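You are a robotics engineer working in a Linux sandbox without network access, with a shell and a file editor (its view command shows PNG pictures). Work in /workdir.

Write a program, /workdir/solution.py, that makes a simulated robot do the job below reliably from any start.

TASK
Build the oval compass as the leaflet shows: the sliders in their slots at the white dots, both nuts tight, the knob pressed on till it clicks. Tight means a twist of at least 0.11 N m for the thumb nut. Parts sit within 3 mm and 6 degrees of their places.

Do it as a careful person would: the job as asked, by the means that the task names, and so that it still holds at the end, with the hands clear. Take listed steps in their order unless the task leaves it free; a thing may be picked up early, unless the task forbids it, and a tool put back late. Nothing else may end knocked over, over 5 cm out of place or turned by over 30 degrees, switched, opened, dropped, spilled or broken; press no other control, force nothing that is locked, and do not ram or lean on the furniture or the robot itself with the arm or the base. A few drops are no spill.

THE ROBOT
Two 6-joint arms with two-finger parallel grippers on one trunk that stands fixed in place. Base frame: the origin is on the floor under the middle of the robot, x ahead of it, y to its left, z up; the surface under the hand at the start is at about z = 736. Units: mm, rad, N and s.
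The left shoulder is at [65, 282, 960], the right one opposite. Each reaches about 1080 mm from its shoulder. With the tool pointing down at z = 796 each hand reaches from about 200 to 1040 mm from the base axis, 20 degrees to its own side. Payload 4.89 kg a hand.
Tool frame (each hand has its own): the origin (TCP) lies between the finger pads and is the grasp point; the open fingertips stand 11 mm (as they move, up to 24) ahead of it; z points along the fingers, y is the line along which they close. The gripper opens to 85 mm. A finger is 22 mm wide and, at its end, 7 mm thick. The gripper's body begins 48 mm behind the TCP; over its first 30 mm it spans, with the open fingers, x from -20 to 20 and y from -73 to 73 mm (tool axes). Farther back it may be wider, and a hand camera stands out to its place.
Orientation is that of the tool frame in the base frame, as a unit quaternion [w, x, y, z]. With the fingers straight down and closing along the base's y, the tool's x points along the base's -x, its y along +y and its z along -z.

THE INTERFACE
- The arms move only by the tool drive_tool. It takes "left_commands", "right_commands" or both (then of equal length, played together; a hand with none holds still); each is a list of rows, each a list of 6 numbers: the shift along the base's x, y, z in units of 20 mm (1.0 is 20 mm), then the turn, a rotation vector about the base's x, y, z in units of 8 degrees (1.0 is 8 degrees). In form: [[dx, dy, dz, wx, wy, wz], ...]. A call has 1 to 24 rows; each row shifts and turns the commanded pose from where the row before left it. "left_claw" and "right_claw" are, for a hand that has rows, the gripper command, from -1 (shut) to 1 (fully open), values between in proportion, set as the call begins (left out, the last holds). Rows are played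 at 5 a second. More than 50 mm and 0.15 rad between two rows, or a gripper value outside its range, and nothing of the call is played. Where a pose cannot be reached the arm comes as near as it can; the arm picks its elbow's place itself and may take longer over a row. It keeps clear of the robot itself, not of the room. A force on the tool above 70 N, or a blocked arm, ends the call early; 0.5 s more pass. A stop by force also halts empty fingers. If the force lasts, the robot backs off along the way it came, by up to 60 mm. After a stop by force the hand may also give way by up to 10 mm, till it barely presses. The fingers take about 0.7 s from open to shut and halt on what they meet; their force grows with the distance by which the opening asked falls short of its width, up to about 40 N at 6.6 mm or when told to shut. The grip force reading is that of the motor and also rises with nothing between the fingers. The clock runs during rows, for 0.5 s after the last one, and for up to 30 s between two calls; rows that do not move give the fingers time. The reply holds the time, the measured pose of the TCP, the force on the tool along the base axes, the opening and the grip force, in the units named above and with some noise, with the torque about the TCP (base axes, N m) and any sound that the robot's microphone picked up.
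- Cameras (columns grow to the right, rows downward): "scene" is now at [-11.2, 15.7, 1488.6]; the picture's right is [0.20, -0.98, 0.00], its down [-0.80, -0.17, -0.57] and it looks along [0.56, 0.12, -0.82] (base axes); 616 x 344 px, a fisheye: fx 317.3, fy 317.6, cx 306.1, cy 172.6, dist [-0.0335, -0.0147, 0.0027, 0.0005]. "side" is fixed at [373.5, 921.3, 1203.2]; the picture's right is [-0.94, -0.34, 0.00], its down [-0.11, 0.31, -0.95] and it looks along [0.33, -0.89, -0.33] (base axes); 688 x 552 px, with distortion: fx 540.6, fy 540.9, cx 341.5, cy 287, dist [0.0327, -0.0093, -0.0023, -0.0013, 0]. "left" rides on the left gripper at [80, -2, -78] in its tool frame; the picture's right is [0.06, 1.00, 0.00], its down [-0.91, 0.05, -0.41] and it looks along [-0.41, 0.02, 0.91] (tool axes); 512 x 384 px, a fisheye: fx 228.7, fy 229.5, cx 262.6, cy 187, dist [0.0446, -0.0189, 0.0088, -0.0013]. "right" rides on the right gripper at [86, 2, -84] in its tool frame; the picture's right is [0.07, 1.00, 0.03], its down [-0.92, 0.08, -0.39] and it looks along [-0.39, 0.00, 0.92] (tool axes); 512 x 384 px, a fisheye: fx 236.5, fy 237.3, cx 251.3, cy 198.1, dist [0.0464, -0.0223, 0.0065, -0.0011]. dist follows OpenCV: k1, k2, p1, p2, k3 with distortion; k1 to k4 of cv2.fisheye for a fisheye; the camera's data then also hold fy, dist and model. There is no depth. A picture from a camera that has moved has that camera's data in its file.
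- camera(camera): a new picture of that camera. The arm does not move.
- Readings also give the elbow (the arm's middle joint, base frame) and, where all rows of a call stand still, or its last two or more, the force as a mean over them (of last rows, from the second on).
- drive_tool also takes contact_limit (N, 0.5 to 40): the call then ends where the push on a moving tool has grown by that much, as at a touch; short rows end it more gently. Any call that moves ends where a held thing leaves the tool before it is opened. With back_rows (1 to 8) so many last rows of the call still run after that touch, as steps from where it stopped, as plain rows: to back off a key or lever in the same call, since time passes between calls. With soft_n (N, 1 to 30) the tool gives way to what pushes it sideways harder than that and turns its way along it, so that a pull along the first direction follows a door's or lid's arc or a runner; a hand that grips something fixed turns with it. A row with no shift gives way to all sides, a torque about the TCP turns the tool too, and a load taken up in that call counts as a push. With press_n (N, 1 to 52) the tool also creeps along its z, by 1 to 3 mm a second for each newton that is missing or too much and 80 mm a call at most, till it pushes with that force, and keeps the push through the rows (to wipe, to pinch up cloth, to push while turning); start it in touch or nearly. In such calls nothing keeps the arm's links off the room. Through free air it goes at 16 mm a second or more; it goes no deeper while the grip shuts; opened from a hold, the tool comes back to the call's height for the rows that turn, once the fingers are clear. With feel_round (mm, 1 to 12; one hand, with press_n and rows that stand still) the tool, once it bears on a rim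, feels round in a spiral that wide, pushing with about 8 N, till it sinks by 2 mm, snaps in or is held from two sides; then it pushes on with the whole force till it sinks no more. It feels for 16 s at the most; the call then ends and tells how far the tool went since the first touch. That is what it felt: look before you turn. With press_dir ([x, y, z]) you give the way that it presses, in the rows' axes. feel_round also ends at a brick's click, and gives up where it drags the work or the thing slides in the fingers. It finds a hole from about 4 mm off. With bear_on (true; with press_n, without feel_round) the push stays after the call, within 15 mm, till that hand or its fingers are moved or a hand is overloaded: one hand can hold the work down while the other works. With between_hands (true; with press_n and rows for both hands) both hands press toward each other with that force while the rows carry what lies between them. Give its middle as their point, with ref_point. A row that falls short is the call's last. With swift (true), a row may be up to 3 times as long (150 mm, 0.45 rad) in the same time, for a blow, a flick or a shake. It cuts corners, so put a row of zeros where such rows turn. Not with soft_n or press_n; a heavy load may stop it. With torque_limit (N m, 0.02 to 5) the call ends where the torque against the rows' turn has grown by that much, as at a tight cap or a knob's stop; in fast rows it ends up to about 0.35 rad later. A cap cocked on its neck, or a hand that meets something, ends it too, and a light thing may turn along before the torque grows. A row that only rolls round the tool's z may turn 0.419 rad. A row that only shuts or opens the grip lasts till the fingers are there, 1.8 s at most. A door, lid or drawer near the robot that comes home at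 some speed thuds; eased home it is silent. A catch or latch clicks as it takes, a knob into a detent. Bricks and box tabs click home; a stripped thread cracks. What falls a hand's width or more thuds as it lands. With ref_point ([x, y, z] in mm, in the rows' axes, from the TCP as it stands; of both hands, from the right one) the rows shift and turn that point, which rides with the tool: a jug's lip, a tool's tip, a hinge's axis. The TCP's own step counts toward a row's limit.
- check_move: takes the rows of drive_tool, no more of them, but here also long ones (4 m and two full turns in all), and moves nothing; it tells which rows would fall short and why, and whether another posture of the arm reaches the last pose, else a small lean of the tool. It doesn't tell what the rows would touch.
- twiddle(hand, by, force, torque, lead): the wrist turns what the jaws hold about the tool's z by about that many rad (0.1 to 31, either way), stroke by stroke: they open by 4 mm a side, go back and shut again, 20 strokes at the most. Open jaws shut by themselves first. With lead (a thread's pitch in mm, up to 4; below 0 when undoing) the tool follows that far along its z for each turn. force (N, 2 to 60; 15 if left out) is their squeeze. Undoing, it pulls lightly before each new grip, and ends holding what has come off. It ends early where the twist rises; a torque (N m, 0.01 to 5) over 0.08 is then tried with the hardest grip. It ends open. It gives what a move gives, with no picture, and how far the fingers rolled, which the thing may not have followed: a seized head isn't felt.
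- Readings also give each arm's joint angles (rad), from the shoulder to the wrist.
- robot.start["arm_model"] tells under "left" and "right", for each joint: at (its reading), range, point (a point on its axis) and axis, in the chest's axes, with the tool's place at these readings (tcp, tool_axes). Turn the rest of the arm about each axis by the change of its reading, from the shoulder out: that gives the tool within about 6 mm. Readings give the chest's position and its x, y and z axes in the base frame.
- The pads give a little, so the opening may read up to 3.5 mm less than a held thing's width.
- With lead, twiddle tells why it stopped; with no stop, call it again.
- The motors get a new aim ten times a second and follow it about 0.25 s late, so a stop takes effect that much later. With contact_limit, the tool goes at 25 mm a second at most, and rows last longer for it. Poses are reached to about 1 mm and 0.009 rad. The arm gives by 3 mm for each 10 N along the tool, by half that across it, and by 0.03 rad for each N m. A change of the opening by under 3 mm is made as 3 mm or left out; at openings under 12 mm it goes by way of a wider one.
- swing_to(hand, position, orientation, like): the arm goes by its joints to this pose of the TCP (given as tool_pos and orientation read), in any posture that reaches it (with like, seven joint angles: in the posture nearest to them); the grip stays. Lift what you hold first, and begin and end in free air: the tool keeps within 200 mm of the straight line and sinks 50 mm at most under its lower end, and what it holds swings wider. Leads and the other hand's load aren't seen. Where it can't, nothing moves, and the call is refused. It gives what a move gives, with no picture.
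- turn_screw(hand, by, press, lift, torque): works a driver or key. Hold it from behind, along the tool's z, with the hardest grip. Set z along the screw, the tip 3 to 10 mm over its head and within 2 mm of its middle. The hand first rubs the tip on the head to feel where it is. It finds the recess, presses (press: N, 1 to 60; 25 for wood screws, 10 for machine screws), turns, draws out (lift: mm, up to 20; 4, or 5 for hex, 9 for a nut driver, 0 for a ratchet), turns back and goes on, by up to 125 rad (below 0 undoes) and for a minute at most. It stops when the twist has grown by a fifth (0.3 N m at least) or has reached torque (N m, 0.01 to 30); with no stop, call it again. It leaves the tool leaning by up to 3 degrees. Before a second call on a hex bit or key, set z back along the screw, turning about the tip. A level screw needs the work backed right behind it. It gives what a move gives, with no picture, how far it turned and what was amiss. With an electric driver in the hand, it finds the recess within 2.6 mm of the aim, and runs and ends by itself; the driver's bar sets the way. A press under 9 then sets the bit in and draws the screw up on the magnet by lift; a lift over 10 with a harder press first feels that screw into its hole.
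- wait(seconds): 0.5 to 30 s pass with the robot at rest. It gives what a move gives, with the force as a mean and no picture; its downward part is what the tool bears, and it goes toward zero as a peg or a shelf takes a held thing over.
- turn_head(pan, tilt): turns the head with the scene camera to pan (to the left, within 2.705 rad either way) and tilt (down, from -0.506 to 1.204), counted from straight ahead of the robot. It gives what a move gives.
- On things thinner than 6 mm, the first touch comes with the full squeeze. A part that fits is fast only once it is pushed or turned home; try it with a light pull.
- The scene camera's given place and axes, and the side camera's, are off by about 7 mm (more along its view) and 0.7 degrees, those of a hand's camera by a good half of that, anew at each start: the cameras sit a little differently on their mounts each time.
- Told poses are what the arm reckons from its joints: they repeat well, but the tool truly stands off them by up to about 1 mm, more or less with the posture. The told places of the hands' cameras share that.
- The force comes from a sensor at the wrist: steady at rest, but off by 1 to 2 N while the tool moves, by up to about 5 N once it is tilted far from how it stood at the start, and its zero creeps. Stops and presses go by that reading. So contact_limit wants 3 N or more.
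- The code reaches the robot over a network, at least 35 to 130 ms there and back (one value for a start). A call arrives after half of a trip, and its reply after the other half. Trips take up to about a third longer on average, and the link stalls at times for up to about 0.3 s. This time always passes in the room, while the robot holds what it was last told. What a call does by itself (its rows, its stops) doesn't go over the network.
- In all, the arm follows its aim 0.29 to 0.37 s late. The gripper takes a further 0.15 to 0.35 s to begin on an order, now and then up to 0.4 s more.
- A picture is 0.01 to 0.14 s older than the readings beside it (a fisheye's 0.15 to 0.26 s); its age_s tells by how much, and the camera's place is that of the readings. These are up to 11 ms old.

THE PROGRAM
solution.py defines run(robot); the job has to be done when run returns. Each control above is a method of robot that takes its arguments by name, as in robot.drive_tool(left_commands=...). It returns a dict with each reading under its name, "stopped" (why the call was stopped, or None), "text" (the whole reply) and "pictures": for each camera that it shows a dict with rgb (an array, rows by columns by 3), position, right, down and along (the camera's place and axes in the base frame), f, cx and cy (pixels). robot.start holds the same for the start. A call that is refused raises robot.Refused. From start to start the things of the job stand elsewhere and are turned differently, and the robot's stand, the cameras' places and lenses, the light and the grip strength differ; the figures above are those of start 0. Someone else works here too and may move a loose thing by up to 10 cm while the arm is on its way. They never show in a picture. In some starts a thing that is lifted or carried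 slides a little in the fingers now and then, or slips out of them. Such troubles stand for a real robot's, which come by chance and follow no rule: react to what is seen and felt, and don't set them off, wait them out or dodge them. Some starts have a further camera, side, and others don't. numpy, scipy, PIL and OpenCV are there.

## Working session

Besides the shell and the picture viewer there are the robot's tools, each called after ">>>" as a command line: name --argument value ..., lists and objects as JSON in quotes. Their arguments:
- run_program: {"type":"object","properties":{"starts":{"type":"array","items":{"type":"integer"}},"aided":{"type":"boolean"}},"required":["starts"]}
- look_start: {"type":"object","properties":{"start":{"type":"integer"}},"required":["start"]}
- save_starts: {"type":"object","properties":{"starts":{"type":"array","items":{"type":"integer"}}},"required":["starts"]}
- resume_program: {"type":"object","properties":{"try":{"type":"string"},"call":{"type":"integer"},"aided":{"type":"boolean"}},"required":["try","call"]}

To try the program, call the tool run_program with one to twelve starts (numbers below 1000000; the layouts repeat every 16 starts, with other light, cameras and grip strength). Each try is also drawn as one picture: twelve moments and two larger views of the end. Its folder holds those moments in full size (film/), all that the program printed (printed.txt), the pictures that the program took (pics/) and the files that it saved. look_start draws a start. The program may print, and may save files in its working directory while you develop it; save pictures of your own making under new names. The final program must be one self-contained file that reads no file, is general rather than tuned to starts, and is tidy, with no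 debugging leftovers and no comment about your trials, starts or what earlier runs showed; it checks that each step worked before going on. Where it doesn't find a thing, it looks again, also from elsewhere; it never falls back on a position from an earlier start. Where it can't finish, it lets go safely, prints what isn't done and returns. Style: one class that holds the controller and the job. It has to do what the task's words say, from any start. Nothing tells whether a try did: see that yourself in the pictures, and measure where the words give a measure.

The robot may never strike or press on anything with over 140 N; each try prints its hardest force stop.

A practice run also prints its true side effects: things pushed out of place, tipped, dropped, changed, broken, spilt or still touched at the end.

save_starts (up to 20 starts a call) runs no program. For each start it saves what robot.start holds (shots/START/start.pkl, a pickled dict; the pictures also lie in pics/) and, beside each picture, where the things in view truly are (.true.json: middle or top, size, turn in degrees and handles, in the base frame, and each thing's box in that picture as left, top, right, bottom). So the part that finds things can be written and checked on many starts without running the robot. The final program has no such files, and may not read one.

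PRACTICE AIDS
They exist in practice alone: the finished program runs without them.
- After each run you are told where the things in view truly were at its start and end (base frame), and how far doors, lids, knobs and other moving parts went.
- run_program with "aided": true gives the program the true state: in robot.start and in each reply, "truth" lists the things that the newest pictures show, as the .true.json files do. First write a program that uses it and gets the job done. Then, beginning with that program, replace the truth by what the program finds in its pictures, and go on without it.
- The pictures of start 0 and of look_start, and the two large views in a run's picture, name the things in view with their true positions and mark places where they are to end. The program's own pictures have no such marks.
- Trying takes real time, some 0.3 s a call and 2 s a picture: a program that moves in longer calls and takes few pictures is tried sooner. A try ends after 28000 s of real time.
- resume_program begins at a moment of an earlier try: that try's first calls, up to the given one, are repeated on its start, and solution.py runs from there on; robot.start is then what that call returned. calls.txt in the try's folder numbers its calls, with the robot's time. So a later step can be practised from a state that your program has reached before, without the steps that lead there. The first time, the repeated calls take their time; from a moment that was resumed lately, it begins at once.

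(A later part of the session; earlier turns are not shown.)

```bash
cd /workdir && wc -l src/*.py && cat mk.sh && cat tmp/ed.py && sed -n 1,420p src/d_job.py
```

```text
  324 src/a_geometry.py
  219 src/b_vision.py
  248 src/c_search.py
  996 src/d_job.py
   78 src/z_debug.py
 1865 total
#!/bin/bash
cd /workdir
if [ "$1" = final ]; then cat src/[a-y]_*.py > solution.py; else cat src/[a-z]_*.py > solution.py; fi
python -c "import ast;ast.parse(open('/workdir/solution.py').read())" && python -c "import runpy;runpy.run_path('/workdir/solution.py')" && wc -l solution.py
def edit(name,*pairs):
    p='/workdir/src/'+name; s=open(p).read()
    for a,b in zip(pairs[::2],pairs[1::2]):
        assert s.count(a)==1,(s.count(a),a)
        s=s.replace(a,b)
    open(p,'w').write(s)
def redef(name,fn,text):
    import re
    p='/workdir/src/'+name; s=open(p).read()
    m=re.search(r'^( *)def '+fn+r'\(',s,re.M); ind=m.group(1)
    e=re.compile(r'\n(\n+) {0,%d}\S'%len(ind)).search(s,m.end())
    end=e.start()+1 if e else len(s.rstrip('\n'))+1
    s=s[:m.start()]+text.strip('\n')+'\n'+s[end:] if text else s[:m.start()]+s[end:].lstrip('\n')
    open(p,'w').write(s)

# ---------------------------------------------------------------- the robot at work

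STILL = [0.0] * 6
LEANS = (0, 180, *np.ravel(np.outer((12, 22, 30, 38, 46, 60, 68, 90, 115, 150), (1, -1))))
SPOTS = np.array([shift(x, y, 0) for x in range(430, 781, 25) for y in range(-300, 301, 25)])
MID_TABLE = np.array([620.0, 0.0, 0.0])
LIFT = {"disc": 2, "pencil": 32}  # enough to slide the one and to draw the other from its holder
TIGHT_TWIST = 0.19  # N m: the 0.11 that the task asks for, and a margin
STROKE = 5.6  # rad
TRIES = 12


class CompassBuilder:
    """Works with one hand at a time. Heights count from the table top, as that hand reckons it.
    A step that finds something amiss raises RuntimeError and is then tried anew."""

    def __init__(self, robot):
        self.robot, self.state, self.hand = robot, robot.start, HANDS[0]
        self.table = dict.fromkeys(HANDS, TABLE_GUESS)
        self.mount = dict.fromkeys(HANDS, np.eye(4))
        self.eye = {hand: carry(inv(self.told_pose(hand)), robot.start["pictures"][hand]["position"])
                    for hand in HANDS}
        self.table_tint, self.calibrated = {}, set()
        self.scale, self.surveys, self.look_alikes = 1.0, 0, []
        self.heights = np.zeros(CELLS.shape[:2], np.float32)
        self.parts = [SimpleNamespace(kind=kind, pose=None, seated=False, fast=False, misses=0, doubts=0)
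                      for kind in ("disc", "slider", "slider", "arm", "nut", "nut", "knob", "pencil")]
        self.disc, self.arm, self.knob, self.pencil = (self.parts[i] for i in (0, 3, 6, 7))
        self.sliders, self.nuts = self.parts[1:3], self.parts[4:6]
        self.held = self.grip = self.work_place = None
        self.clicked = self.retrying = False
        self.chance = np.random.default_rng(0)

    # ------------------------------------------------------------ moving

    def told_pose(self, hand):
        pose = shift(self.state[f"{hand}_tool_pos"])
        pose[:3, :3] = Rotation.from_quat(np.roll(self.state[f"{hand}_orientation"], -1)).as_matrix()
        return pose

    def pose(self):
        return raised(self.told_pose(self.hand), -self.table[self.hand])

    def reading(self, name):
        return self.state[f"{self.hand}_{name}"]

    def upright(self, place, roll=0.0):
        """The tool's pose at this place with the fingers straight down and this roll of the wrist."""
        x, _, _, _ = wrist_axes(self.hand, place, -Z)
        return shift(place) @ turn(Z, heading(-x) - np.degrees(roll)) @ DOWN

    def drive(self, rows, gap=None, **limits):
        """Plays the rows; returns why they were stopped, if they were."""
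        if gap is not None:
            limits[f"{self.hand}_claw"] = float(np.clip(gap / 42.5 - 1, -1, 1))
        for start in range(0, len(rows), 24):
            commands = {f"{self.hand}_commands": np.array(rows[start:start + 24], float).tolist()}
            self.state = self.robot.drive_tool(**commands, **limits)
            self.clicked |= any(sound in str(self.state.get("heard")) for sound in ("snap", "click"))
            if self.held:
                self.held.pose = self.pose() @ inv(self.grip.tool)
                if ("left the tool" in (self.state["stopped"] or "")
                        or self.reading("finger_gap") < 0.5 * self.grip.width):
                    lost, self.held = self.held, None
                    lost.pose = level(raised(lost.pose, -lost.pose[2, 3]))
                    raise RuntimeError(f"the {lost.kind} left the fingers")
            if self.state["stopped"]:
                return self.state["stopped"]
        return None

    def move(self, *poses, step=40.0, **settings):
        """Moves along these poses, with a halt at each sharp corner."""
        rows = []
        for start, end in zip((self.pose(),) + poses, poses):
            leg = rows_between(self.hand, start, end, step)
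            if rows and angle_between(np.array(rows[-1][:3]), np.array(leg[0][:3])) > 50:
                rows.append(STILL)
            rows += leg
        stopped = self.drive(rows + [STILL] * 2, **settings)
        if stopped or poses and self.off_by(poses[-1]) > 15:
            raise RuntimeError(f"a move ended early: {stopped or 'out of reach'}")

    def off_by(self, pose):
        """How far the fingertips are from where this pose has them; a degree counts as 1.2 mm."""
        error = inv(pose @ shift(0, 0, 30)) @ self.pose() @ shift(0, 0, 30)
        return max(length(error[:3, 3]), 70 * Rotation.from_matrix(error[:3, :3]).magnitude())

    def align(self, pose):
        """Goes exactly to a near pose. The arm ignores small steps, so it gets there by a hop."""
        for _ in range(3):
            if self.off_by(pose) > 0.45:
                self.move(raised(pose, 4) @ turn(Z, 1.6), pose)
        if self.off_by(pose) > 2:
            raise RuntimeError("the arm does not reach its aim")

    def probe(self, pose, step=2.0):
        """Goes slowly towards a pose till the hand touches something; returns the way left."""
        self.drive(rows_between(self.hand, self.pose(), pose, step) + [STILL], contact_limit=4)
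        return length(pose[:3, 3] - self.pose()[:3, 3])

    def rise(self, height, step=12.0):
        self.move(raised(self.pose(), height), step=step)

    def unload(self):
        """Takes a downward push off the work."""
        self.drive([[0, 0, max(self.reading("ft_force")[2], 0) / STIFFNESS / 20, 0, 0, 0]])

    def span(self, gap=None):
        """Points that span the hand and what it holds, in the tool frame."""
        points = hand_points(self.reading("finger_gap") if gap is None else gap)
        if self.held:
            points = np.vstack([points, carry(inv(self.grip.tool), self.filling(self.held.kind))])
        return points

    def lift_needed(self, poses, gap):
        """By how much each of these poses must rise for the hand and its load to have room."""
        depths = depths_in(self.obstacles(self.held), 10, poses, self.span(gap)).max(1)
        return depths + (10 if self.held else 20)

    def travel(self, pose, gap=None):
        """Goes to a pose from above, over what stands on the way. A load is kept near the table."""
        start, step = self.pose(), 15.0 if self.held else 35.0
        poses = way(self.hand, start, pose, 4 * len(rows_between(self.hand, start, pose, step)))
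        if self.held:
            poses = detour(self.hand, self.obstacles(self.held), 80 if self.held is self.arm else 25, poses)
        lifts = np.maximum(self.lift_needed(poses, gap), -np.inf if self.held else 0)
        lifts[[0, -1]] = np.maximum(lifts[[0, -1]], 0)
        levels = ndimage.maximum_filter1d(poses[:, 2, 3] + lifts, 11)[::4]
        stops, marks = poses[::4], np.arange(len(levels))
        stops[:, 2, 3] = np.max(levels - 0.8 * step * np.abs(marks - marks[:, None]), axis=1)
        stops[:, :3, 3] -= overreach(self.hand, stops)
        self.move(*stops, pose, gap=gap, step=1.35 * step)

    def park(self):
        rest = shift(460, 540 * SIDE[self.hand], 280) @ DOWN
        if self.off_by(rest) > 10:
            self.travel(rest, gap=30)

    def use(self, hand):
        if hand != self.hand:
            self.park()
            self.hand = hand

    def hand_for(self, place):
        """The hand at work, if it reaches this place; else the nearer one."""
        return max(HANDS, key=lambda hand: (hand in self.calibrated,
                                            hand == self.hand and reaches_down(hand, place),
                                            SIDE[hand] * place[1]))

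    # ------------------------------------------------------------ what is where

    def bodies(self, kind, pose=np.eye(4)):
        return [carry(pose, body * self.scale) for body in BODIES[kind]]

    def placed(self, parts):
        return [body for part in parts if part and part.pose is not None
                for body in self.bodies(part.kind, part.pose)]

    def built_in(self, kind):
        return self.placed([part for part in self.parts if part.seated and part.kind == kind])

    def filling(self, kind):
        """Points all over a part, in its own frame."""
        corners = [body[::1 + len(body) // 40] for body in self.bodies(kind)]
        return np.vstack([c.mean(0) + (c - c.mean(0)) * (share, share, 1) for c in corners
                          for share in np.linspace(1, 0, 2 + int(np.ptp(c[:, 0]) / 30))])

    def middle(self, part):
        return carry(part.pose, middle_of(part.kind) * self.scale)

    def on(self, part, place):
        """A place given on a part of scale 1, as a level pose over the table."""
        return level(part.pose @ resized(place, self.scale))

    def grounded(self, part, pose):
        """The part's pose when it is turned like this and touches the table at the origin."""
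        attitude = resized(pose, 0)
        return raised(attitude, max(-np.vstack(self.bodies(part.kind, attitude))[:, 2].min(), 0))

    def radius(self, place):
        """How far a place lies from the disc's axis, at scale 1."""
        return length((place - self.disc.pose[:3, 3])[:2]) / self.scale

    def ground(self, place):
        """The height of the disc under this place, or else of the table."""
        radius = self.radius(place)
        return self.scale * (DISC_TOP if radius < PLATFORM_RADIUS else SLOT_FLOOR * (radius < DISC_RADIUS))

    def perched(self, part):
        """Whether a small loose part lies on the disc or against it."""
        return part.kind in PERCHES and self.radius(self.middle(part)) < DISC_RADIUS + 15

    def obstacles(self, *left_out):
        return with_bodies(self.heights, self.placed(
            [part for part in self.parts if all(part is not other for other in left_out)]))

    def chart(self, *views):
        """Takes what the views show into the map of heights."""
        seen = heights_seen(views, self.placed(self.parts))
        below = ((length(CELLS[..., :2] - views[-1].pose[:2, 3]) < 120)
                 & (sample(grow(views[-1].clear, -6), project(views[-1], CELLS)) > 0.5))
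        self.heights = np.minimum(seen, np.maximum(self.heights, LOOSE_HEIGHT * below))

    def shift_assembly(self, disc_pose):
        motion = disc_pose @ inv(self.disc.pose)
        for part in self.parts:
            if part.seated or part is self.disc:
                part.pose = motion @ part.pose

    # ------------------------------------------------------------ looking round

    def settle(self, view):
        """Gives the view its camera's true pose, as far as that is known by now."""
        view.pose = raised(view.told, -self.table[view.hand]) @ self.mount[view.hand]
        return view

    def snap(self):
        view = read_picture(self.robot.camera(camera=self.hand)["pictures"][self.hand])
        view.hand = self.hand
        self.settle(view)
        pixels = np.dstack(np.mgrid[:view.rgb.shape[0], :view.rgb.shape[1]][::-1])
        gripper = [carry(self.pose(), body) for body in gripper_bodies(self.reading("finger_gap"))]
        view.clear = ((length(pixels - view.centre) < 1.08 * view.focal[0])
                      & ~grow(draw(view, gripper), 2 if self.hand in self.calibrated else 10))
        view.clear[[0, -1]] = view.clear[:, [0, -1]] = False
        if self.hand not in self.table_tint:
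            beneath = length(at_height(view, pixels, 0) - (650, view.pose[1, 3], 0)) < 190
            self.table_tint[self.hand] = np.median(view.tint[view.clear & beneath], 0)
        sort_colours(view, self.table_tint[self.hand])
        return view

    def look_at(self, point, attitude, distance, ray=(-0.1, 0, 1)):
        """A view of a point along a ray (in tool axes), with the hand in about this attitude. It
        backs off, and leans towards its shoulder, as far as room and reach make it."""
        towards = unit((LEFT_SHOULDER * (1, SIDE[self.hand], 1) - point) * (X + Y))
        choices = [(lean, more) for lean in range(0, 50, 4) for more in range(0, 160, 15)]
        poses = np.array([shift(point) @ turn(np.cross(Z, towards), lean) @ resized(attitude, 0)
                          @ shift(-self.eye[self.hand] - (distance + more) * unit(np.array(ray)))
                          for lean, more in choices])
        gap = None if self.held else 30
        costs = np.dot(choices, (1, 0.25)) + 5 * np.maximum(self.lift_needed(poses, gap), 0)
        self.travel(poses[np.argmin(costs + 1e4 * ~in_reach(self.hand, poses, 0))], gap)
        return self.snap()

    def sweep(self):
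        """Views of the whole table from both hands, from other places each time."""
        views = []
        for hand in sorted(HANDS, key=lambda other: other != self.hand):
            self.use(hand)
            for x, y, lean in ((570, 60, 0), (780, 70, 20), (780, 270, 20), (600, 270, 0)):
                dx, dy, yaw = self.chance.uniform(-40, 40, 3) * min(self.surveys, 1)
                place = shift(x + dx, (y + dy) * SIDE[hand], 230)
                self.travel(place @ turn(Z, yaw) @ turn(Y, -lean) @ DOWN, gap=5)
                views.append(self.snap())
        self.surveys += 1
        return views

    def survey(self):
        """Finds the disc and the loose parts anywhere on the table and maps what else is there."""
        views = self.sweep()
        disc = max(map(sight_disc, views), key=lambda found: found.score)
        if disc.score < 0.3:
            raise RuntimeError("the disc is not to be seen")
        if not self.calibrated:
            self.scale = disc.scale
            self.disc.pose = self.work_place = shift(disc.place)
        self.shift_assembly(shift(disc.place - self.disc.pose[:3, 3]) @ self.disc.pose)
        disc_as_seen = self.placed([self.disc])
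        if not self.calibrated:
            self.heights = heights_seen(views, disc_as_seen)
            self.calibrate(HANDS[int(disc.place[1] < 0)])
        views = [self.settle(view) for view in views]
        for kind in AREA:
            self.take_stock(views, kind)
        self.heights = heights_seen(views, disc_as_seen + self.placed(self.parts[1:]))

    def take_stock(self, views, kind):
        """Puts the loose parts of a kind where the views agree best on seeing one; the one that
        lies nearest to the disc comes first."""
        found = [sightings(view, kind, self.scale, self.built_in(kind)) for view in views]
        loose = [part for part in self.parts if part.kind == kind and not part.seated]
        near, taken = 45 if kind == "arm" else 18, []

        def support(one):
            votes = [max([other.score ** 3 for other in seen if length(other.place - one.place) < near],
                         default=0) for seen in found]
            letdowns = [other == kind and length((one.place - place)[:2]) < 24
                        for other, place in self.look_alikes]
            return (one.score + sum(votes)) * 0.5 ** sum(letdowns)

        for one in sorted((one for seen in found for one in seen if one.score > 0.4), key=support)[::-1]:
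            if all(length((one.place - other.place)[:2]) > 24 for other in taken):
                taken.append(one)
        poses = sorted((one.pose for one in taken[:len(loose)]),
                       key=lambda pose: length((pose - self.disc.pose)[:2, 3]))
        for part, pose in itertools.zip_longest(loose, poses):
            part.pose = pose

    def calibrate(self, hand):
        """Learns on the disc's dots how this hand's camera sits, and the height of the table."""
        self.use(hand)
        centre, views = self.middle(self.disc), []
        for i in range(9):
            attitude = turn(carry(turn(Z, 137 * i), X), 20) @ self.upright(centre, 0.5 * i - 2)
            ray = (0.22 * np.cos(2.1 * i) - 0.15, 0.4 * np.sin(2.1 * i), 1)
            views.append(self.look_at(centre, attitude, 180 + 20 * (i % 3), ray))
            found = sight_disc(views[-1])
            centre = found.place if found.score > 0.3 else centre
        self.shift_assembly(shift((centre - self.disc.pose[:3, 3]) * (X + Y)) @ self.disc.pose)
        mount, dots, agreement = fit_mount(views)
        if len(dots) == 0 or agreement < 0.7:
            raise RuntimeError("the views of the disc's dots do not agree")
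        if len(dots) == len(DOTS):
            self.scale = np.sqrt(dots.var(0).sum() / DOTS.var(0).sum())
        self.mount[hand] = mount
        for other in {hand, *(set(HANDS) - self.calibrated)}:
            self.table[other] = dots[:, 2].mean() - DISC_TOP * self.scale
        rims = [sight_disc(self.settle(view)) for view in views]
        if len(dots) != len(DOTS) and not self.calibrated:
            self.scale = np.median([found.scale for found in rims if found.score > 0.2] + [self.scale])
        self.calibrated.add(hand)
        self.see_disc(views[-1])

    # ------------------------------------------------------------ measuring loose parts

    def fit(self, views, kind, pose, slack, **options):
        holes = [hole * self.scale for hole in HOLES.get(kind, ())]
        return fit_pose(views, shape(kind, self.scale), pose, slack, holes, **options)

    def sight_part(self, view, part):
        """The patch near the part's last known place that looks most like it."""
        place = self.middle(part)
        found = [one for one in sightings(view, part.kind, self.scale, self.built_in(part.kind))
                 if one.score > 0.4 and length(one.place - place) < 170]
        return max(found, key=lambda one: one.score - length(one.place - place) / 300, default=None)

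    def across(self, place, part):
        """An upright tool pose from which a long part shows from side to side of the picture."""
        pose = self.upright(place)
        return pose @ turn(-Z, wrap(heading(part.pose[:3, 0]) - heading(pose[:3, 1]), 180))

    def examine(self, part):
        """Measures how a loose part lies, from aslant and from above. Tells whether it is there.
        A small one that lies on the disc in no known way counts as missed already."""
        for side, roll in ((1, 0.0), (-1, -0.5), (1, 1.0)):
            views, seen = [], []
            for slant, distance in ((0.25 * side, 215), (0, 175 if part is self.arm else 150)):
                place = self.middle(part)
                attitude = self.across(place, part) if part is self.arm else self.upright(place, roll)
                views.append(self.look_at(place, attitude @ spin(slant * X), distance, (-0.05, -slant, 1)))
                seen.append(self.sight_part(views[-1], part))
                part.pose = seen[-1].pose if seen[-1] else part.pose
            if not any(seen) and side < 0:
                break
            if all(seen) and self.measure(part, views, seen):
                self.chart(*views)
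                return True
        lodged = all(seen) and self.perched(part)
        part.misses += 2 * lodged
        return lodged

    def measure(self, part, views, seen):
        """Tries each way in which the part may lie against the views; keeps the one that fits best.
        It may lean or lie on something only if it is higher than it would be on the table."""
        def merit(fit):
            bore = sum(bore_evidence(view, fit[0], self.scale) for view in views if part is self.knob)
            return fit[1] + 0.05 * (fit[0][2, 2] > 0.9) + 0.5 * bore

        place, middle = seen[-1].place, middle_of(part.kind) * self.scale
        lift = meeting_point([view.pose[:3, 3] for view in views], [one.place for one in seen])
        half_turn = shift(place) @ turn(Z, 180) @ shift(-place)
        guesses = seen[-1].guesses + [half_turn @ pose for pose in seen[-1].guesses
                                      if part is self.arm or abs(pose[2, 2]) < 0.9]
        fits = [self.fit(views, part.kind, guess, (6, 6, 0.1, 0, 0, 12)) for guess in guesses]
        if max(match for _, match in fits) < (0.95 if part is self.arm else 0.65):
            for guess in guesses:
                pose, match = self.fit(views, part.kind, shift(lift - carry(guess, middle)) @ guess,
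                                       (6, 6, 6, 15, 15, 12), reaches=(9, 6, 4, 3, 2, 2))
                if (carry(pose, middle) - carry(guess, middle))[2] > 2.5:
                    fits.append((pose, match - 0.05))
        pose, match = max(fits, key=merit)
        part.pose = pose if match > 0.45 else part.pose
        return match > 0.45

    def see_held(self, view):
        """Measures how the part sits between the fingers, where it may have slid or turned. They
        can hide all of the pencil."""
        part, pivot = self.held, self.pose() @ shift(0, 0, 20)
        slack = (1, 1, 8, 0, 1.5 if part.kind in ("nut", "knob") else 6, 15 if part.kind == "slider" else 0.5)
        fits = [self.fit([view], part.kind, raised(part.pose, -slid), slack, pivot=pivot, reaches=reaches)
                for slid, reaches in ((0, (4, 2, 2)), (0, (12, 9, 6, 4, 2, 2)), (9, (12, 9, 6, 4, 2, 2)))]
        pose, match = max(fits, key=lambda fit: fit[1] + 0.08 * (fit is fits[0]))
        if match > 0.6:
            part.pose, self.grip.tool = pose, inv(pose) @ self.pose()
        elif part.doubts < 2 and part is not self.pencil:
            part.doubts += 1
            raise RuntimeError(f"the {part.kind} does not sit in the fingers as it was taken")

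    # ------------------------------------------------------------ measuring the compass

    def see_disc(self, view):
        """Measures the disc's place on its rim, and its heading on the dots while they show."""
        found = sight_disc(view)
        if found.score < 0.2:
            return False
        self.shift_assembly(shift(found.place - self.disc.pose[:3, 3]) @ self.disc.pose)
        pose, match = self.fit([view], "disc", self.disc.pose, (5, 5, 0, 0, 0, 0),
                               hidden=self.placed([self.held, self.arm]))
        dots = at_height(view, sight_dots(view, pose[:3, 3]), DISC_TOP * self.scale)
        self.shift_assembly(pose if self.arm.seated else fit_dots(pose, dots, self.scale))
        return match > 0.4

    def see_slider(self, view, slider, seat):
        """Measures a slider in its slot, on its neck and stud."""
        offsets = np.arange(-44, 45, 2)
        poses = np.array([self.on(self.disc, seat @ shift(x, 0, 0)) for x in offsets])
        necks = carry_each(poses, block([(12, 2), (6, 2)], NECK_TOP, NECK_TOP) * self.scale)
        votes = sample(view.masks["slider"][0], project(view, necks)).mean(1)
        guess = poses[np.argmax(votes - 1e-3 * np.abs(offsets))]
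```

```bash
cd /workdir && sed -n 420,800p src/d_job.py
```

```text
        guess = poses[np.argmax(votes - 1e-3 * np.abs(offsets))]
        slider.pose, match = fit_pose([view], self.bodies("slider")[1:], guess, (5, 0.5, 0, 0, 0, 1),
                                      pivot=guess)
        return match > 0.45

    def sight_arm(self, view):
        """Of all poses that the studs let the arm take on the disc, the one most like the view."""
        def count(kind, poses, points):
            pixels = project(view, carry_each(poses, self.scale * np.array(points)))
            return sample(view.masks[kind][0] & view.clear, pixels).sum(1)

        def best(poses):
            votes = count("arm", poses, within) - count("arm", poses, around)
            for nut, x in zip(self.nuts, STUD_HOLES):
                votes += nut.fast * count("nut", poses, circle(10, ARM_TOP + NUT_TOP, x))
            return poses[np.argmax(votes - 0.1 * length((poses - self.arm.pose)[:, :3, 3]))]

        within = [(x, y, ARM_TOP) for x in range(-82, 83, 4) for y in (-8, 8)]
        around = along_loop(block([(88, 14)], ARM_TOP, ARM_TOP)[[0, 2, 6, 4]], 4)[0]
        swings = np.array([resized(swung(angle), self.scale) for angle in range(-36, 54, 3)])
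        rough = best((self.disc.pose @ twists(2)[:, None] @ swings).reshape(-1, 4, 4))
        return best(rough @ [shift(x, y, 0) for x in range(-16, 17) for y in range(-2, 3)])

    def see_arm(self, view):
        """Measures the arm on its studs, and with it the parts that it carries and links. Its free
        end may droop a little."""
        riders = [(part, inv(self.arm.pose) @ part.pose) for part in self.parts[4:] if part.seated]
        guess, hidden = self.sight_arm(view), self.placed([self.held])
        covers = [body for part, mount in riders for body in self.bodies(part.kind, guess @ mount)]
        holes = [] if self.pencil.seated else [HOLES["arm"][-1] * self.scale]
        pose, match = fit_pose([view], self.bodies("arm"), guess, (6, 6, 0.3, 0, 2, 6), holes, hidden + covers,
                               (9, 6, 4, 3, 2), guess @ shift(STUD_HOLES[1] * self.scale, 0, 0))
        if match < 0.4:
            return False
        self.arm.pose = pose
        for part, mount in riders:
            part.pose = level(pose @ mount)
        studs = [self.on(self.arm, shift(x, 0, 0)) for x in STUD_HOLES]
        for i, nut in enumerate(self.nuts):
            if nut.seated:
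                pose, match = self.fit([view], "nut", nut.pose, (3, 3, 0, 0, 0, 0), hidden=hidden)
                if match > 0.5 and length((pose - studs[i])[:2, 3]) < 4:
                    studs[i] = nut.pose = pose
                elif nut.fast and not self.held:
                    return False
        spokes = [(stud - self.disc.pose)[:3, 3] for stud in studs]
        self.disc.pose = shift(self.disc.pose[:3, 3]) @ turn(Z, heading(np.cross(Z, spokes[0]) + spokes[1]))
        for slider, seat, stud in zip(self.sliders, SLIDER_SEATS, studs):
            slider.pose = self.on(self.disc, seat)
            slider.pose[:2, 3] = stud[:2, 3]
        return True

    def inspect(self, place, attitude=None):
        """Looks down on a place on the disc and measures what has been built so far."""
        for tries in range(4):
            point = self.on(self.disc, place)[:3, 3]
            if self.arm.seated or not self.held:
                attitude = self.across(point, self.arm) if self.arm.seated else self.upright(point)
                attitude = attitude @ turn(Z, self.chance.uniform(-30, 30) * (tries > 0 or self.retrying))
            view = self.look_at(point, attitude, (145 if self.held else 165) + 30 * tries)
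            if self.see_disc(view) and length(self.on(self.disc, place)[:3, 3] - point) < 20:
                if not self.arm.seated or self.see_arm(view):
                    return view
        raise RuntimeError("the compass does not look as it should")

    def check(self, place):
        """Inspects a place on the disc with a hand that can also work there."""
        self.use(self.hand_for(self.on(self.disc, place)[:3, 3]))
        return self.inspect(place)

    def confirm(self, part, place):
        """Checks that a part stands at its place on the arm."""
        for back in (35, 0):
            view = self.check(ARM_SEAT @ place @ shift(-back * np.sign(place[0, 3]), 0, 0))
            if self.fit([view], part.kind, part.pose, (2, 2, 1, 2, 2, 0))[1] > 0.5:
                return
        part.seated = False
        raise RuntimeError(f"the {part.kind} is not in its place")

    def slider_errors(self):
        """How far each slider stands from its dots."""
        return [length((slider.pose - self.on(self.disc, seat))[:2, 3]) if slider.seated else np.inf
                for slider, seat in zip(self.sliders, SLIDER_SEATS)]

    # ------------------------------------------------------------ choosing grips and places

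    def grips(self, part):
        """Every way to take the part as it lies."""
        poses = [part.pose @ turn(Z, twist) for twist in range(0, 180, SYMMETRY[part.kind])]
        if part is self.arm and abs(part.pose[2, 1]) > 0.1:
            slope = part.pose[2, 1]
            poses += [raised(part.pose @ spin(-np.arcsin(slope) * X), -11 * self.scale * abs(slope))]
        ways = itertools.product(poses, HOLDS[part.kind], LEANS)
        return [grip for grip in (self.grip_on(part, *one) for one in ways) if grip]

    def grip_on(self, part, pose, hold, lean):
        """The grip with this hold and lean, if there is room for it: the tool's pose in the part's
        frame, and how the part rests once it is put down. A grip from its underside can only lay
        it down; any other can stand it up."""
        canted = turn(Z, hold.angle) @ turn(Y, hold.cant)
        tips = shift(hold.point * self.scale) @ canted @ turn(Y, lean) @ DOWN
        stands = abs(lean) < 80
        rest = self.grounded(part, turn(Z, hold.angle) @ inv(canted) if stands else RESTS[part.kind][:2][-1])
        frames, width = (pose @ tips, rest @ tips), hold.width * self.scale
        if any(frame[2, 2] > -0.3 or abs(frame[2, 1]) > 0.4 for frame in frames):
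            return None
        floors = (1.2 + (part is not self.disc) * self.ground(frames[0][:3, 3]),
                  hold.floor * self.scale if stands else 1.0)
        depth = min(hold.depth, *((frame[2, 3] - floor - np.abs(frame[2, :2]) @ (11, width / 2 + 12))
                                  / -frame[2, 2] for frame, floor in zip(frames, floors)))
        tool = tips @ shift(0, 0, depth - tip_length(width))
        bite = depth + np.abs(turn(Y, lean + hold.cant)[::2, 2]) @ hold.face
        if bite < 2 or not clears_table(np.array([pose, rest]) @ tool):
            return None
        cost = (hold.cost + 0.5 * (hold.depth - depth) + 2 * max(5 - bite, 0) + 40 * abs(frames[0][2, 1])
                + 10 * (lean != 0) + 0.15 * max(abs(lean), angle_between(frames[0][:3, 2], -Z))
                + (0 if stands else 10 if self.perched(part) else 120 if abs(pose[2, 2]) < 0.5 else 60))
        true = stands if part is self.pencil else part.pose[2, 2] > 0.997 and lean == hold.cant == 0
        return SimpleNamespace(pose=pose, tool=tool, rest=rest, width=width, gap=width + hold.play,
                               cost=cost, true=true and not self.perched(part), bite=bite, stands=stands)

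    def choose_grip(self, part, seat):
        """The best hand and grip. The grip is `direct` if it can take the part to its seat at once."""
        grips, heights, choices = self.grips(part), self.obstacles(part), []
        seats = None if seat is None else seat @ twists(SYMMETRY[part.kind])
        for hand in HANDS if grips else ():
            costs = effort(hand, heights, np.array([grip.pose @ grip.tool for grip in grips]), grips[0].gap)
            costs += (6 - 8 * part.misses) * (hand != self.hand) + 30 * (hand not in self.calibrated)
            for cost, grip in zip(costs + self.chance.uniform(0, 8 * part.misses, len(grips)), grips):
                if cost < np.inf:
                    direct = seat is not None and grip.true and in_reach(hand, seats @ grip.tool).any()
                    choices.append((cost + grip.cost + 50 * (not direct), hand, grip, direct))
        if not choices:
            part.pose = part.pose if part is self.disc else None
            part.misses += 1
            raise RuntimeError(f"no hand can take the {part.kind} as it lies")
        _, hand, grip, direct = min(choices, key=first)
        grip.direct = direct
        return hand, grip

    def best_twist(self, seat):
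        """Of the turns with which the held part fills its seat, the one that suits the hand best."""
        choices = twists(SYMMETRY[self.held.kind])
        heights = self.obstacles(self.held, self.disc, self.arm, *self.sliders)
        return choices[effort(self.hand, heights, seat @ choices @ self.grip.tool, self.grip.gap).argmin()]

    def free_spot(self):
        """The best pose in which to put the held part down: clear of all else and of the compass."""
        part, grip = self.held, self.grip
        rest = self.grounded(part, grip.pose) if part is self.pencil else grip.rest
        yaws = range(0, 360, 30) if rest[2, 2] > 0.9 else np.array([150, 180, 210]) - heading(rest[:3, 2])
        poses = (SPOTS[:, None] @ [turn(Z, yaw) @ rest for yaw in yaws]).reshape(-1, 4, 4)
        heights = self.obstacles(part)
        lane = carry_each(np.array([self.disc.pose, self.work_place]), circle(DISC_RADIUS + 8, DISC_TOP) * self.scale)
        reserved = [np.vstack(lane)] + self.bodies("arm", self.work_place @ resized(ARM_SEAT, self.scale))
        costs = crowding(with_bodies(heights, reserved), np.diag([1, 1, 0, 1]) @ poses,
                         self.filling(part.kind)[::3], (15, 30, 50))
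        costs += 0.02 * length((poses - part.pose)[:, :2, 3]) + 0.01 * length((poses - self.work_place)[:, :2, 3])
        costs += sum(8 * ~reaches_down(hand, poses[:, :3, 3] + 25 * X) for hand in HANDS)
        costs += 0.04 * length(poses[:, :3, 3] - MID_TABLE) * (rest[2, 2] < 0.9)
        best = np.argsort(costs + 1e4 * ~in_reach(self.hand, poses @ grip.tool))[:300]
        return poses[best[np.argmin(costs[best] + effort(self.hand, heights, poses[best] @ grip.tool, grip.gap))]]

    def movable(self):
        """The parts that can be set aside, the arm first."""
        return [part for part in (self.arm, self.knob, *self.nuts, *self.sliders) if part.pose is not None]

    def in_the_way(self, part, poses):
        """For each of these poses of the disc: whether a part hinders sliding it or building there."""
        points, centres = carry(part.pose, self.filling(part.kind)), poses[:, :3, 3]
        ends = (poses @ resized(ARM_SEAT @ shift(PENCIL_HOLE, 0, 0), self.scale))[:, :3, 3]
        return ((passing_distance(points, self.disc.pose[:3, 3], centres) < DISC_RADIUS * self.scale + 12)
                | (passing_distance(points, centres, ends) < 28))

    def best_work_place(self):
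        """The disc's best pose for building: both hands must reach all of it, and there must be room
        on its way there, round it, round the arm's end and for the circling camera."""
        start = self.disc.pose
        poses = np.vstack([[start], *(SPOTS[:, None] @ resized(start, 0) @ twists(30))])
        heights = self.obstacles(self.disc, *self.movable())
        ground = np.vstack([circle(radius, 0, count=radius // 4) for radius in (20, 50, 80)]) * self.scale
        end = carry(ARM_SEAT, circle(20, 0, PENCIL_HOLE, 6)) * (X + Y) * self.scale
        costs = crowding(heights, poses, np.vstack([ground, end, circle(150, 100, count=24)]), (15, 30, 50))
        for share in np.linspace(0.2, 1, 5):
            costs += 3 * crowding(heights, start + share * (poses - start) * (0, 0, 0, 1), ground, (0,))
        corners = carry_each(poses, np.vstack([circle(80, 0, count=8), end.mean(0)]))
        corners[1:] += 15 * X
        costs += sum(300 * ~reaches_down(hand, corners).all(1) for hand in HANDS)
        costs += sum(25 * self.in_the_way(part, poses) for part in self.movable())
        costs += 0.4 * np.maximum(np.abs(poses[:, 1, 3]) - 160, 0)
        costs[1:] += 20 + 0.03 * length((poses[1:] - start)[:, :3, 3]) + 3 * length((poses[1:] - start)[:, :3, 0])
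        return poses[costs.argmin()]

    # ------------------------------------------------------------ picking and placing

    def find(self, part, seat=None):
        """Measures the part with the hand that suits it best; returns that hand's best grip."""
        hand = None
        for _ in range(6):
            if part.pose is None:
                self.survey()
                continue
            place = self.middle(part)
            hand = hand or self.hand_for(place)
            if hand not in self.calibrated:
                self.calibrate(hand)
            self.use(hand)
            if part is self.disc:
                self.chart(self.inspect(np.eye(4)))
            elif not self.examine(part):
                self.look_alikes.append((part.kind, place))
                part.pose = hand = None
                continue
            elif part.misses > 1 and part.kind in PERCHES:
                self.shove(part)
                continue
            hand, grip = self.choose_grip(part, seat)
            if hand == self.hand:
                return grip
        raise RuntimeError(f"the {part.kind} is not to be found")

    def plan_shove(self, part, attitude):
        """A shove along the x of this attitude, off the disc and down its steps: what speaks
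        against it, the poses of the tool and the motion of the part."""
        points, heights = carry(part.pose, self.filling(part.kind)), self.obstacles(part)
        middle, ahead = (points.min(0) + points.max(0)) / 2, attitude[:3, 0]
        distance = next(far for far in itertools.count(32, 4)
                        if self.radius(middle + far * ahead) > DISC_RADIUS + 45)
        motions = np.array([shift(far * ahead) for far in range(0, distance, 4)])
        behind = middle - (((middle - points) @ ahead).max() + 16) * ahead
        starts = shift(behind[:2], tip_length(4)) @ attitude @ twists(180) @ DOWN
        tools = motions @ starts[np.abs(roll_of(self.hand, starts)).argmin()]
        lifts = depths_in(heights, 5, tools, hand_points(4)).max(1) + 1.5
        tools[:, 2, 3] += lifts
        cost = (crowding(heights, motions, points[::3] + 2 * Z).sum() / 4 + distance / 10
                + crowding(heights, motions[-1:], points[::3] * (X + Y), (10, 25, 40))[0]
                + 10 * max(lifts.max() - middle[2], 0) + length(middle + distance * ahead - MID_TABLE) / 10
                + self.chance.uniform(0, 10))
        return cost if in_reach(self.hand, tools).all() else np.inf, tools, motions[-1]

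    def shove(self, part):
        """Pushes a part that cannot be taken where it lies to where the table is free."""
        part.misses = 0
        cost, tools, motion = min((self.plan_shove(part, attitude) for attitude in twists(15)), key=first)
        if cost < np.inf:
            self.travel(raised(tools[0], 30), gap=4)
            self.probe(tools[0], 3.0)
            self.move(*tools[1:], step=5, contact_limit=5)
            self.rise(30)
            part.pose = motion @ part.pose

    def grasp(self, part, grip):
        """Comes down round the part and closes on it."""
        pose = grip.pose @ grip.tool
        top = np.vstack(self.placed([part]))[:, 2].max()
        above = raised(pose, max(top + 12 - carry(pose, tip_length(grip.gap) * Z)[2], 22))
        part.misses += 1
        self.travel(above, grip.gap)
        if part is self.disc:
            self.align(above)
        if self.probe(pose, 3.0) > 3.5:
            raise RuntimeError(f"the fingers met something on their way to the {part.kind}")
        self.drive([STILL] * 2, gap=0)
        if not -3.5 < self.reading("finger_gap") - grip.width < 4:
            raise RuntimeError(f"the jaws did not close on the {part.kind}")
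        part.misses = 0
        grip.tool = grip.tool @ shift((inv(pose) @ self.pose())[:3, 3] * (X + Z))

    def pick(self, part, grip):
        self.grasp(part, grip)
        self.held, self.grip = part, grip
        self.rise(LIFT.get(part.kind, 12), step=6.0)

    def let_go(self, play=10.0):
        """Opens the jaws a little and draws the hand up, clear of the part."""
        tall, self.held = self.held is self.pencil, None
        self.drive([STILL] * 2, gap=self.reading("finger_gap") + play)
        self.rise(55 if tall else 30)

    def put_down(self):
        """Sets what the hand holds on a free spot of the table, upright if the grip allows it. The
        pencil goes back into its holder if it came from there."""
        part, grip = self.held, self.grip
        spot = grip.pose if part is self.pencil and grip.pose[2, 2] > 0.9 else self.free_spot()
        self.travel(raised(spot @ grip.tool, LIFT.get(part.kind, 12)))
        self.probe(raised(spot @ grip.tool, -6))
        self.let_go(grip.gap - grip.width)
        part.pose = spot

    def set_aside(self, part):
        """Moves a loose part to a free spot, if a closer look shows it in the way of the compass."""
        grip = self.find(part)
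        if self.in_the_way(part, self.work_place[None])[0]:
            self.pick(part, grip)
            self.put_down()

    def fetch(self, part, seat):
        """Takes the part in a grip that can seat it, by way of the table where it has to."""
        for _ in range(5):
            grip = self.find(part, seat)
            self.pick(part, grip)
            if grip.direct:
                return
            self.put_down()
        raise RuntimeError(f"the {part.kind} does not come to stand where it can be taken")

    def insert(self, aim, depth):
        """Lowers the held part from `depth` over its seat, where the tool is at `aim`; feels for the
        hole if it lands on a rim. Tells whether it went in."""
        self.travel(raised(aim, depth + 10))
        self.align(raised(aim, depth + 4))
        self.probe(raised(aim, -6), 1.5)
        for search in ({}, {"feel_round": 4}) if self.held.kind in ("arm", "nut", "knob") else ():
            if 3.5 < (self.pose() - aim)[2, 3] < depth + 3:
                self.drive([STILL] * 4, press_n=8, **search)
                self.unload()
        return -4.5 < (self.pose() - aim)[2, 3] < 3.5

    def install(self, part, seat_of, viewpoint, depth):
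        """Fetches the part, measures both it and the compass anew and lowers it into its seat,
        which `seat_of` gives by the newest measures."""
        self.fetch(part, seat_of())
        twist = self.best_twist(seat_of())
        for tries in range(3):
            self.see_held(self.inspect(viewpoint, seat_of() @ twist @ self.grip.tool))
            aside = shift(self.chance.uniform(-0.6, 0.6, 2) * tries, 0)
            self.clicked = False
            if self.insert(aside @ seat_of() @ twist @ self.grip.tool, depth * self.scale):
                return
        raise RuntimeError(f"the {part.kind} does not go into its place")

    def nudge(self, part, pose, tips, width):
        """Takes a built-in part with the fingertips at this place on it and slides it to a pose."""
        tools = resized(tips, self.scale) @ twists(180) @ DOWN @ shift(0, 0, -tip_length(width))
        tool = tools[np.abs(roll_of(self.hand, pose @ tools)).argmin()]
        start = shift(part.pose[:2, 3], pose[2, 3]) @ resized(level(part.pose), 0)
        self.grasp(part, SimpleNamespace(pose=start, tool=tool, width=width * self.scale, gap=width + 10))
        self.probe(pose @ inv(start) @ self.pose())
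        self.let_go()
        part.pose = pose

    # ------------------------------------------------------------ the leaflet's steps

    def lay_out_disc(self):
        """Brings the disc to where both hands can work on it, and calibrates their cameras there."""
        if not self.movable():
            self.survey()
        if self.arm.pose is None:
            self.find(self.arm)
        waiting = list(HANDS)
        for _ in range(16):
            self.work_place = self.best_work_place()
            hindrances = [part for part in self.movable() if self.in_the_way(part, self.work_place[None])[0]]
            if hindrances:
                self.set_aside(hindrances[0])
            elif not np.allclose(self.work_place, self.disc.pose):
                self.slide_disc()
            elif waiting:
                self.calibrate(waiting.pop(waiting.index(self.hand) if self.hand in waiting else 0))
            else:
                return
        raise RuntimeError("the disc does not come to lie where it can be built on")

    def slide_disc(self):
        """Slides the disc to the work place and turns it there, as far as one grip can take it."""
        expected = carry(self.disc.pose, DOTS)
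        grip = self.find(self.disc)
        if length(carry(self.disc.pose, DOTS) - expected).max() > 8:
            return
        start, shares = self.disc.pose, np.linspace(0, 1, 13)[1:]
        shove, yaw = (self.work_place - start)[:3, 3], heading((inv(start) @ self.work_place)[:3, 0])
        poses = ([shift(share * shove) @ start for share in shares]
                 + [shift(shove) @ start @ turn(Z, share * yaw) for share in shares if abs(yaw) > 5])
        self.pick(self.disc, grip)
        tools = (raised(pose @ grip.tool, LIFT["disc"]) for pose in poses)
        self.move(*itertools.takewhile(lambda tool: in_reach(self.hand, tool, 0), tools), step=5, contact_limit=8)
        self.probe(raised(self.pose(), -5), 1.5)
        self.let_go(grip.gap - grip.width)
        self.chart(self.inspect(np.eye(4)))

    def fit_slider(self, index):
```

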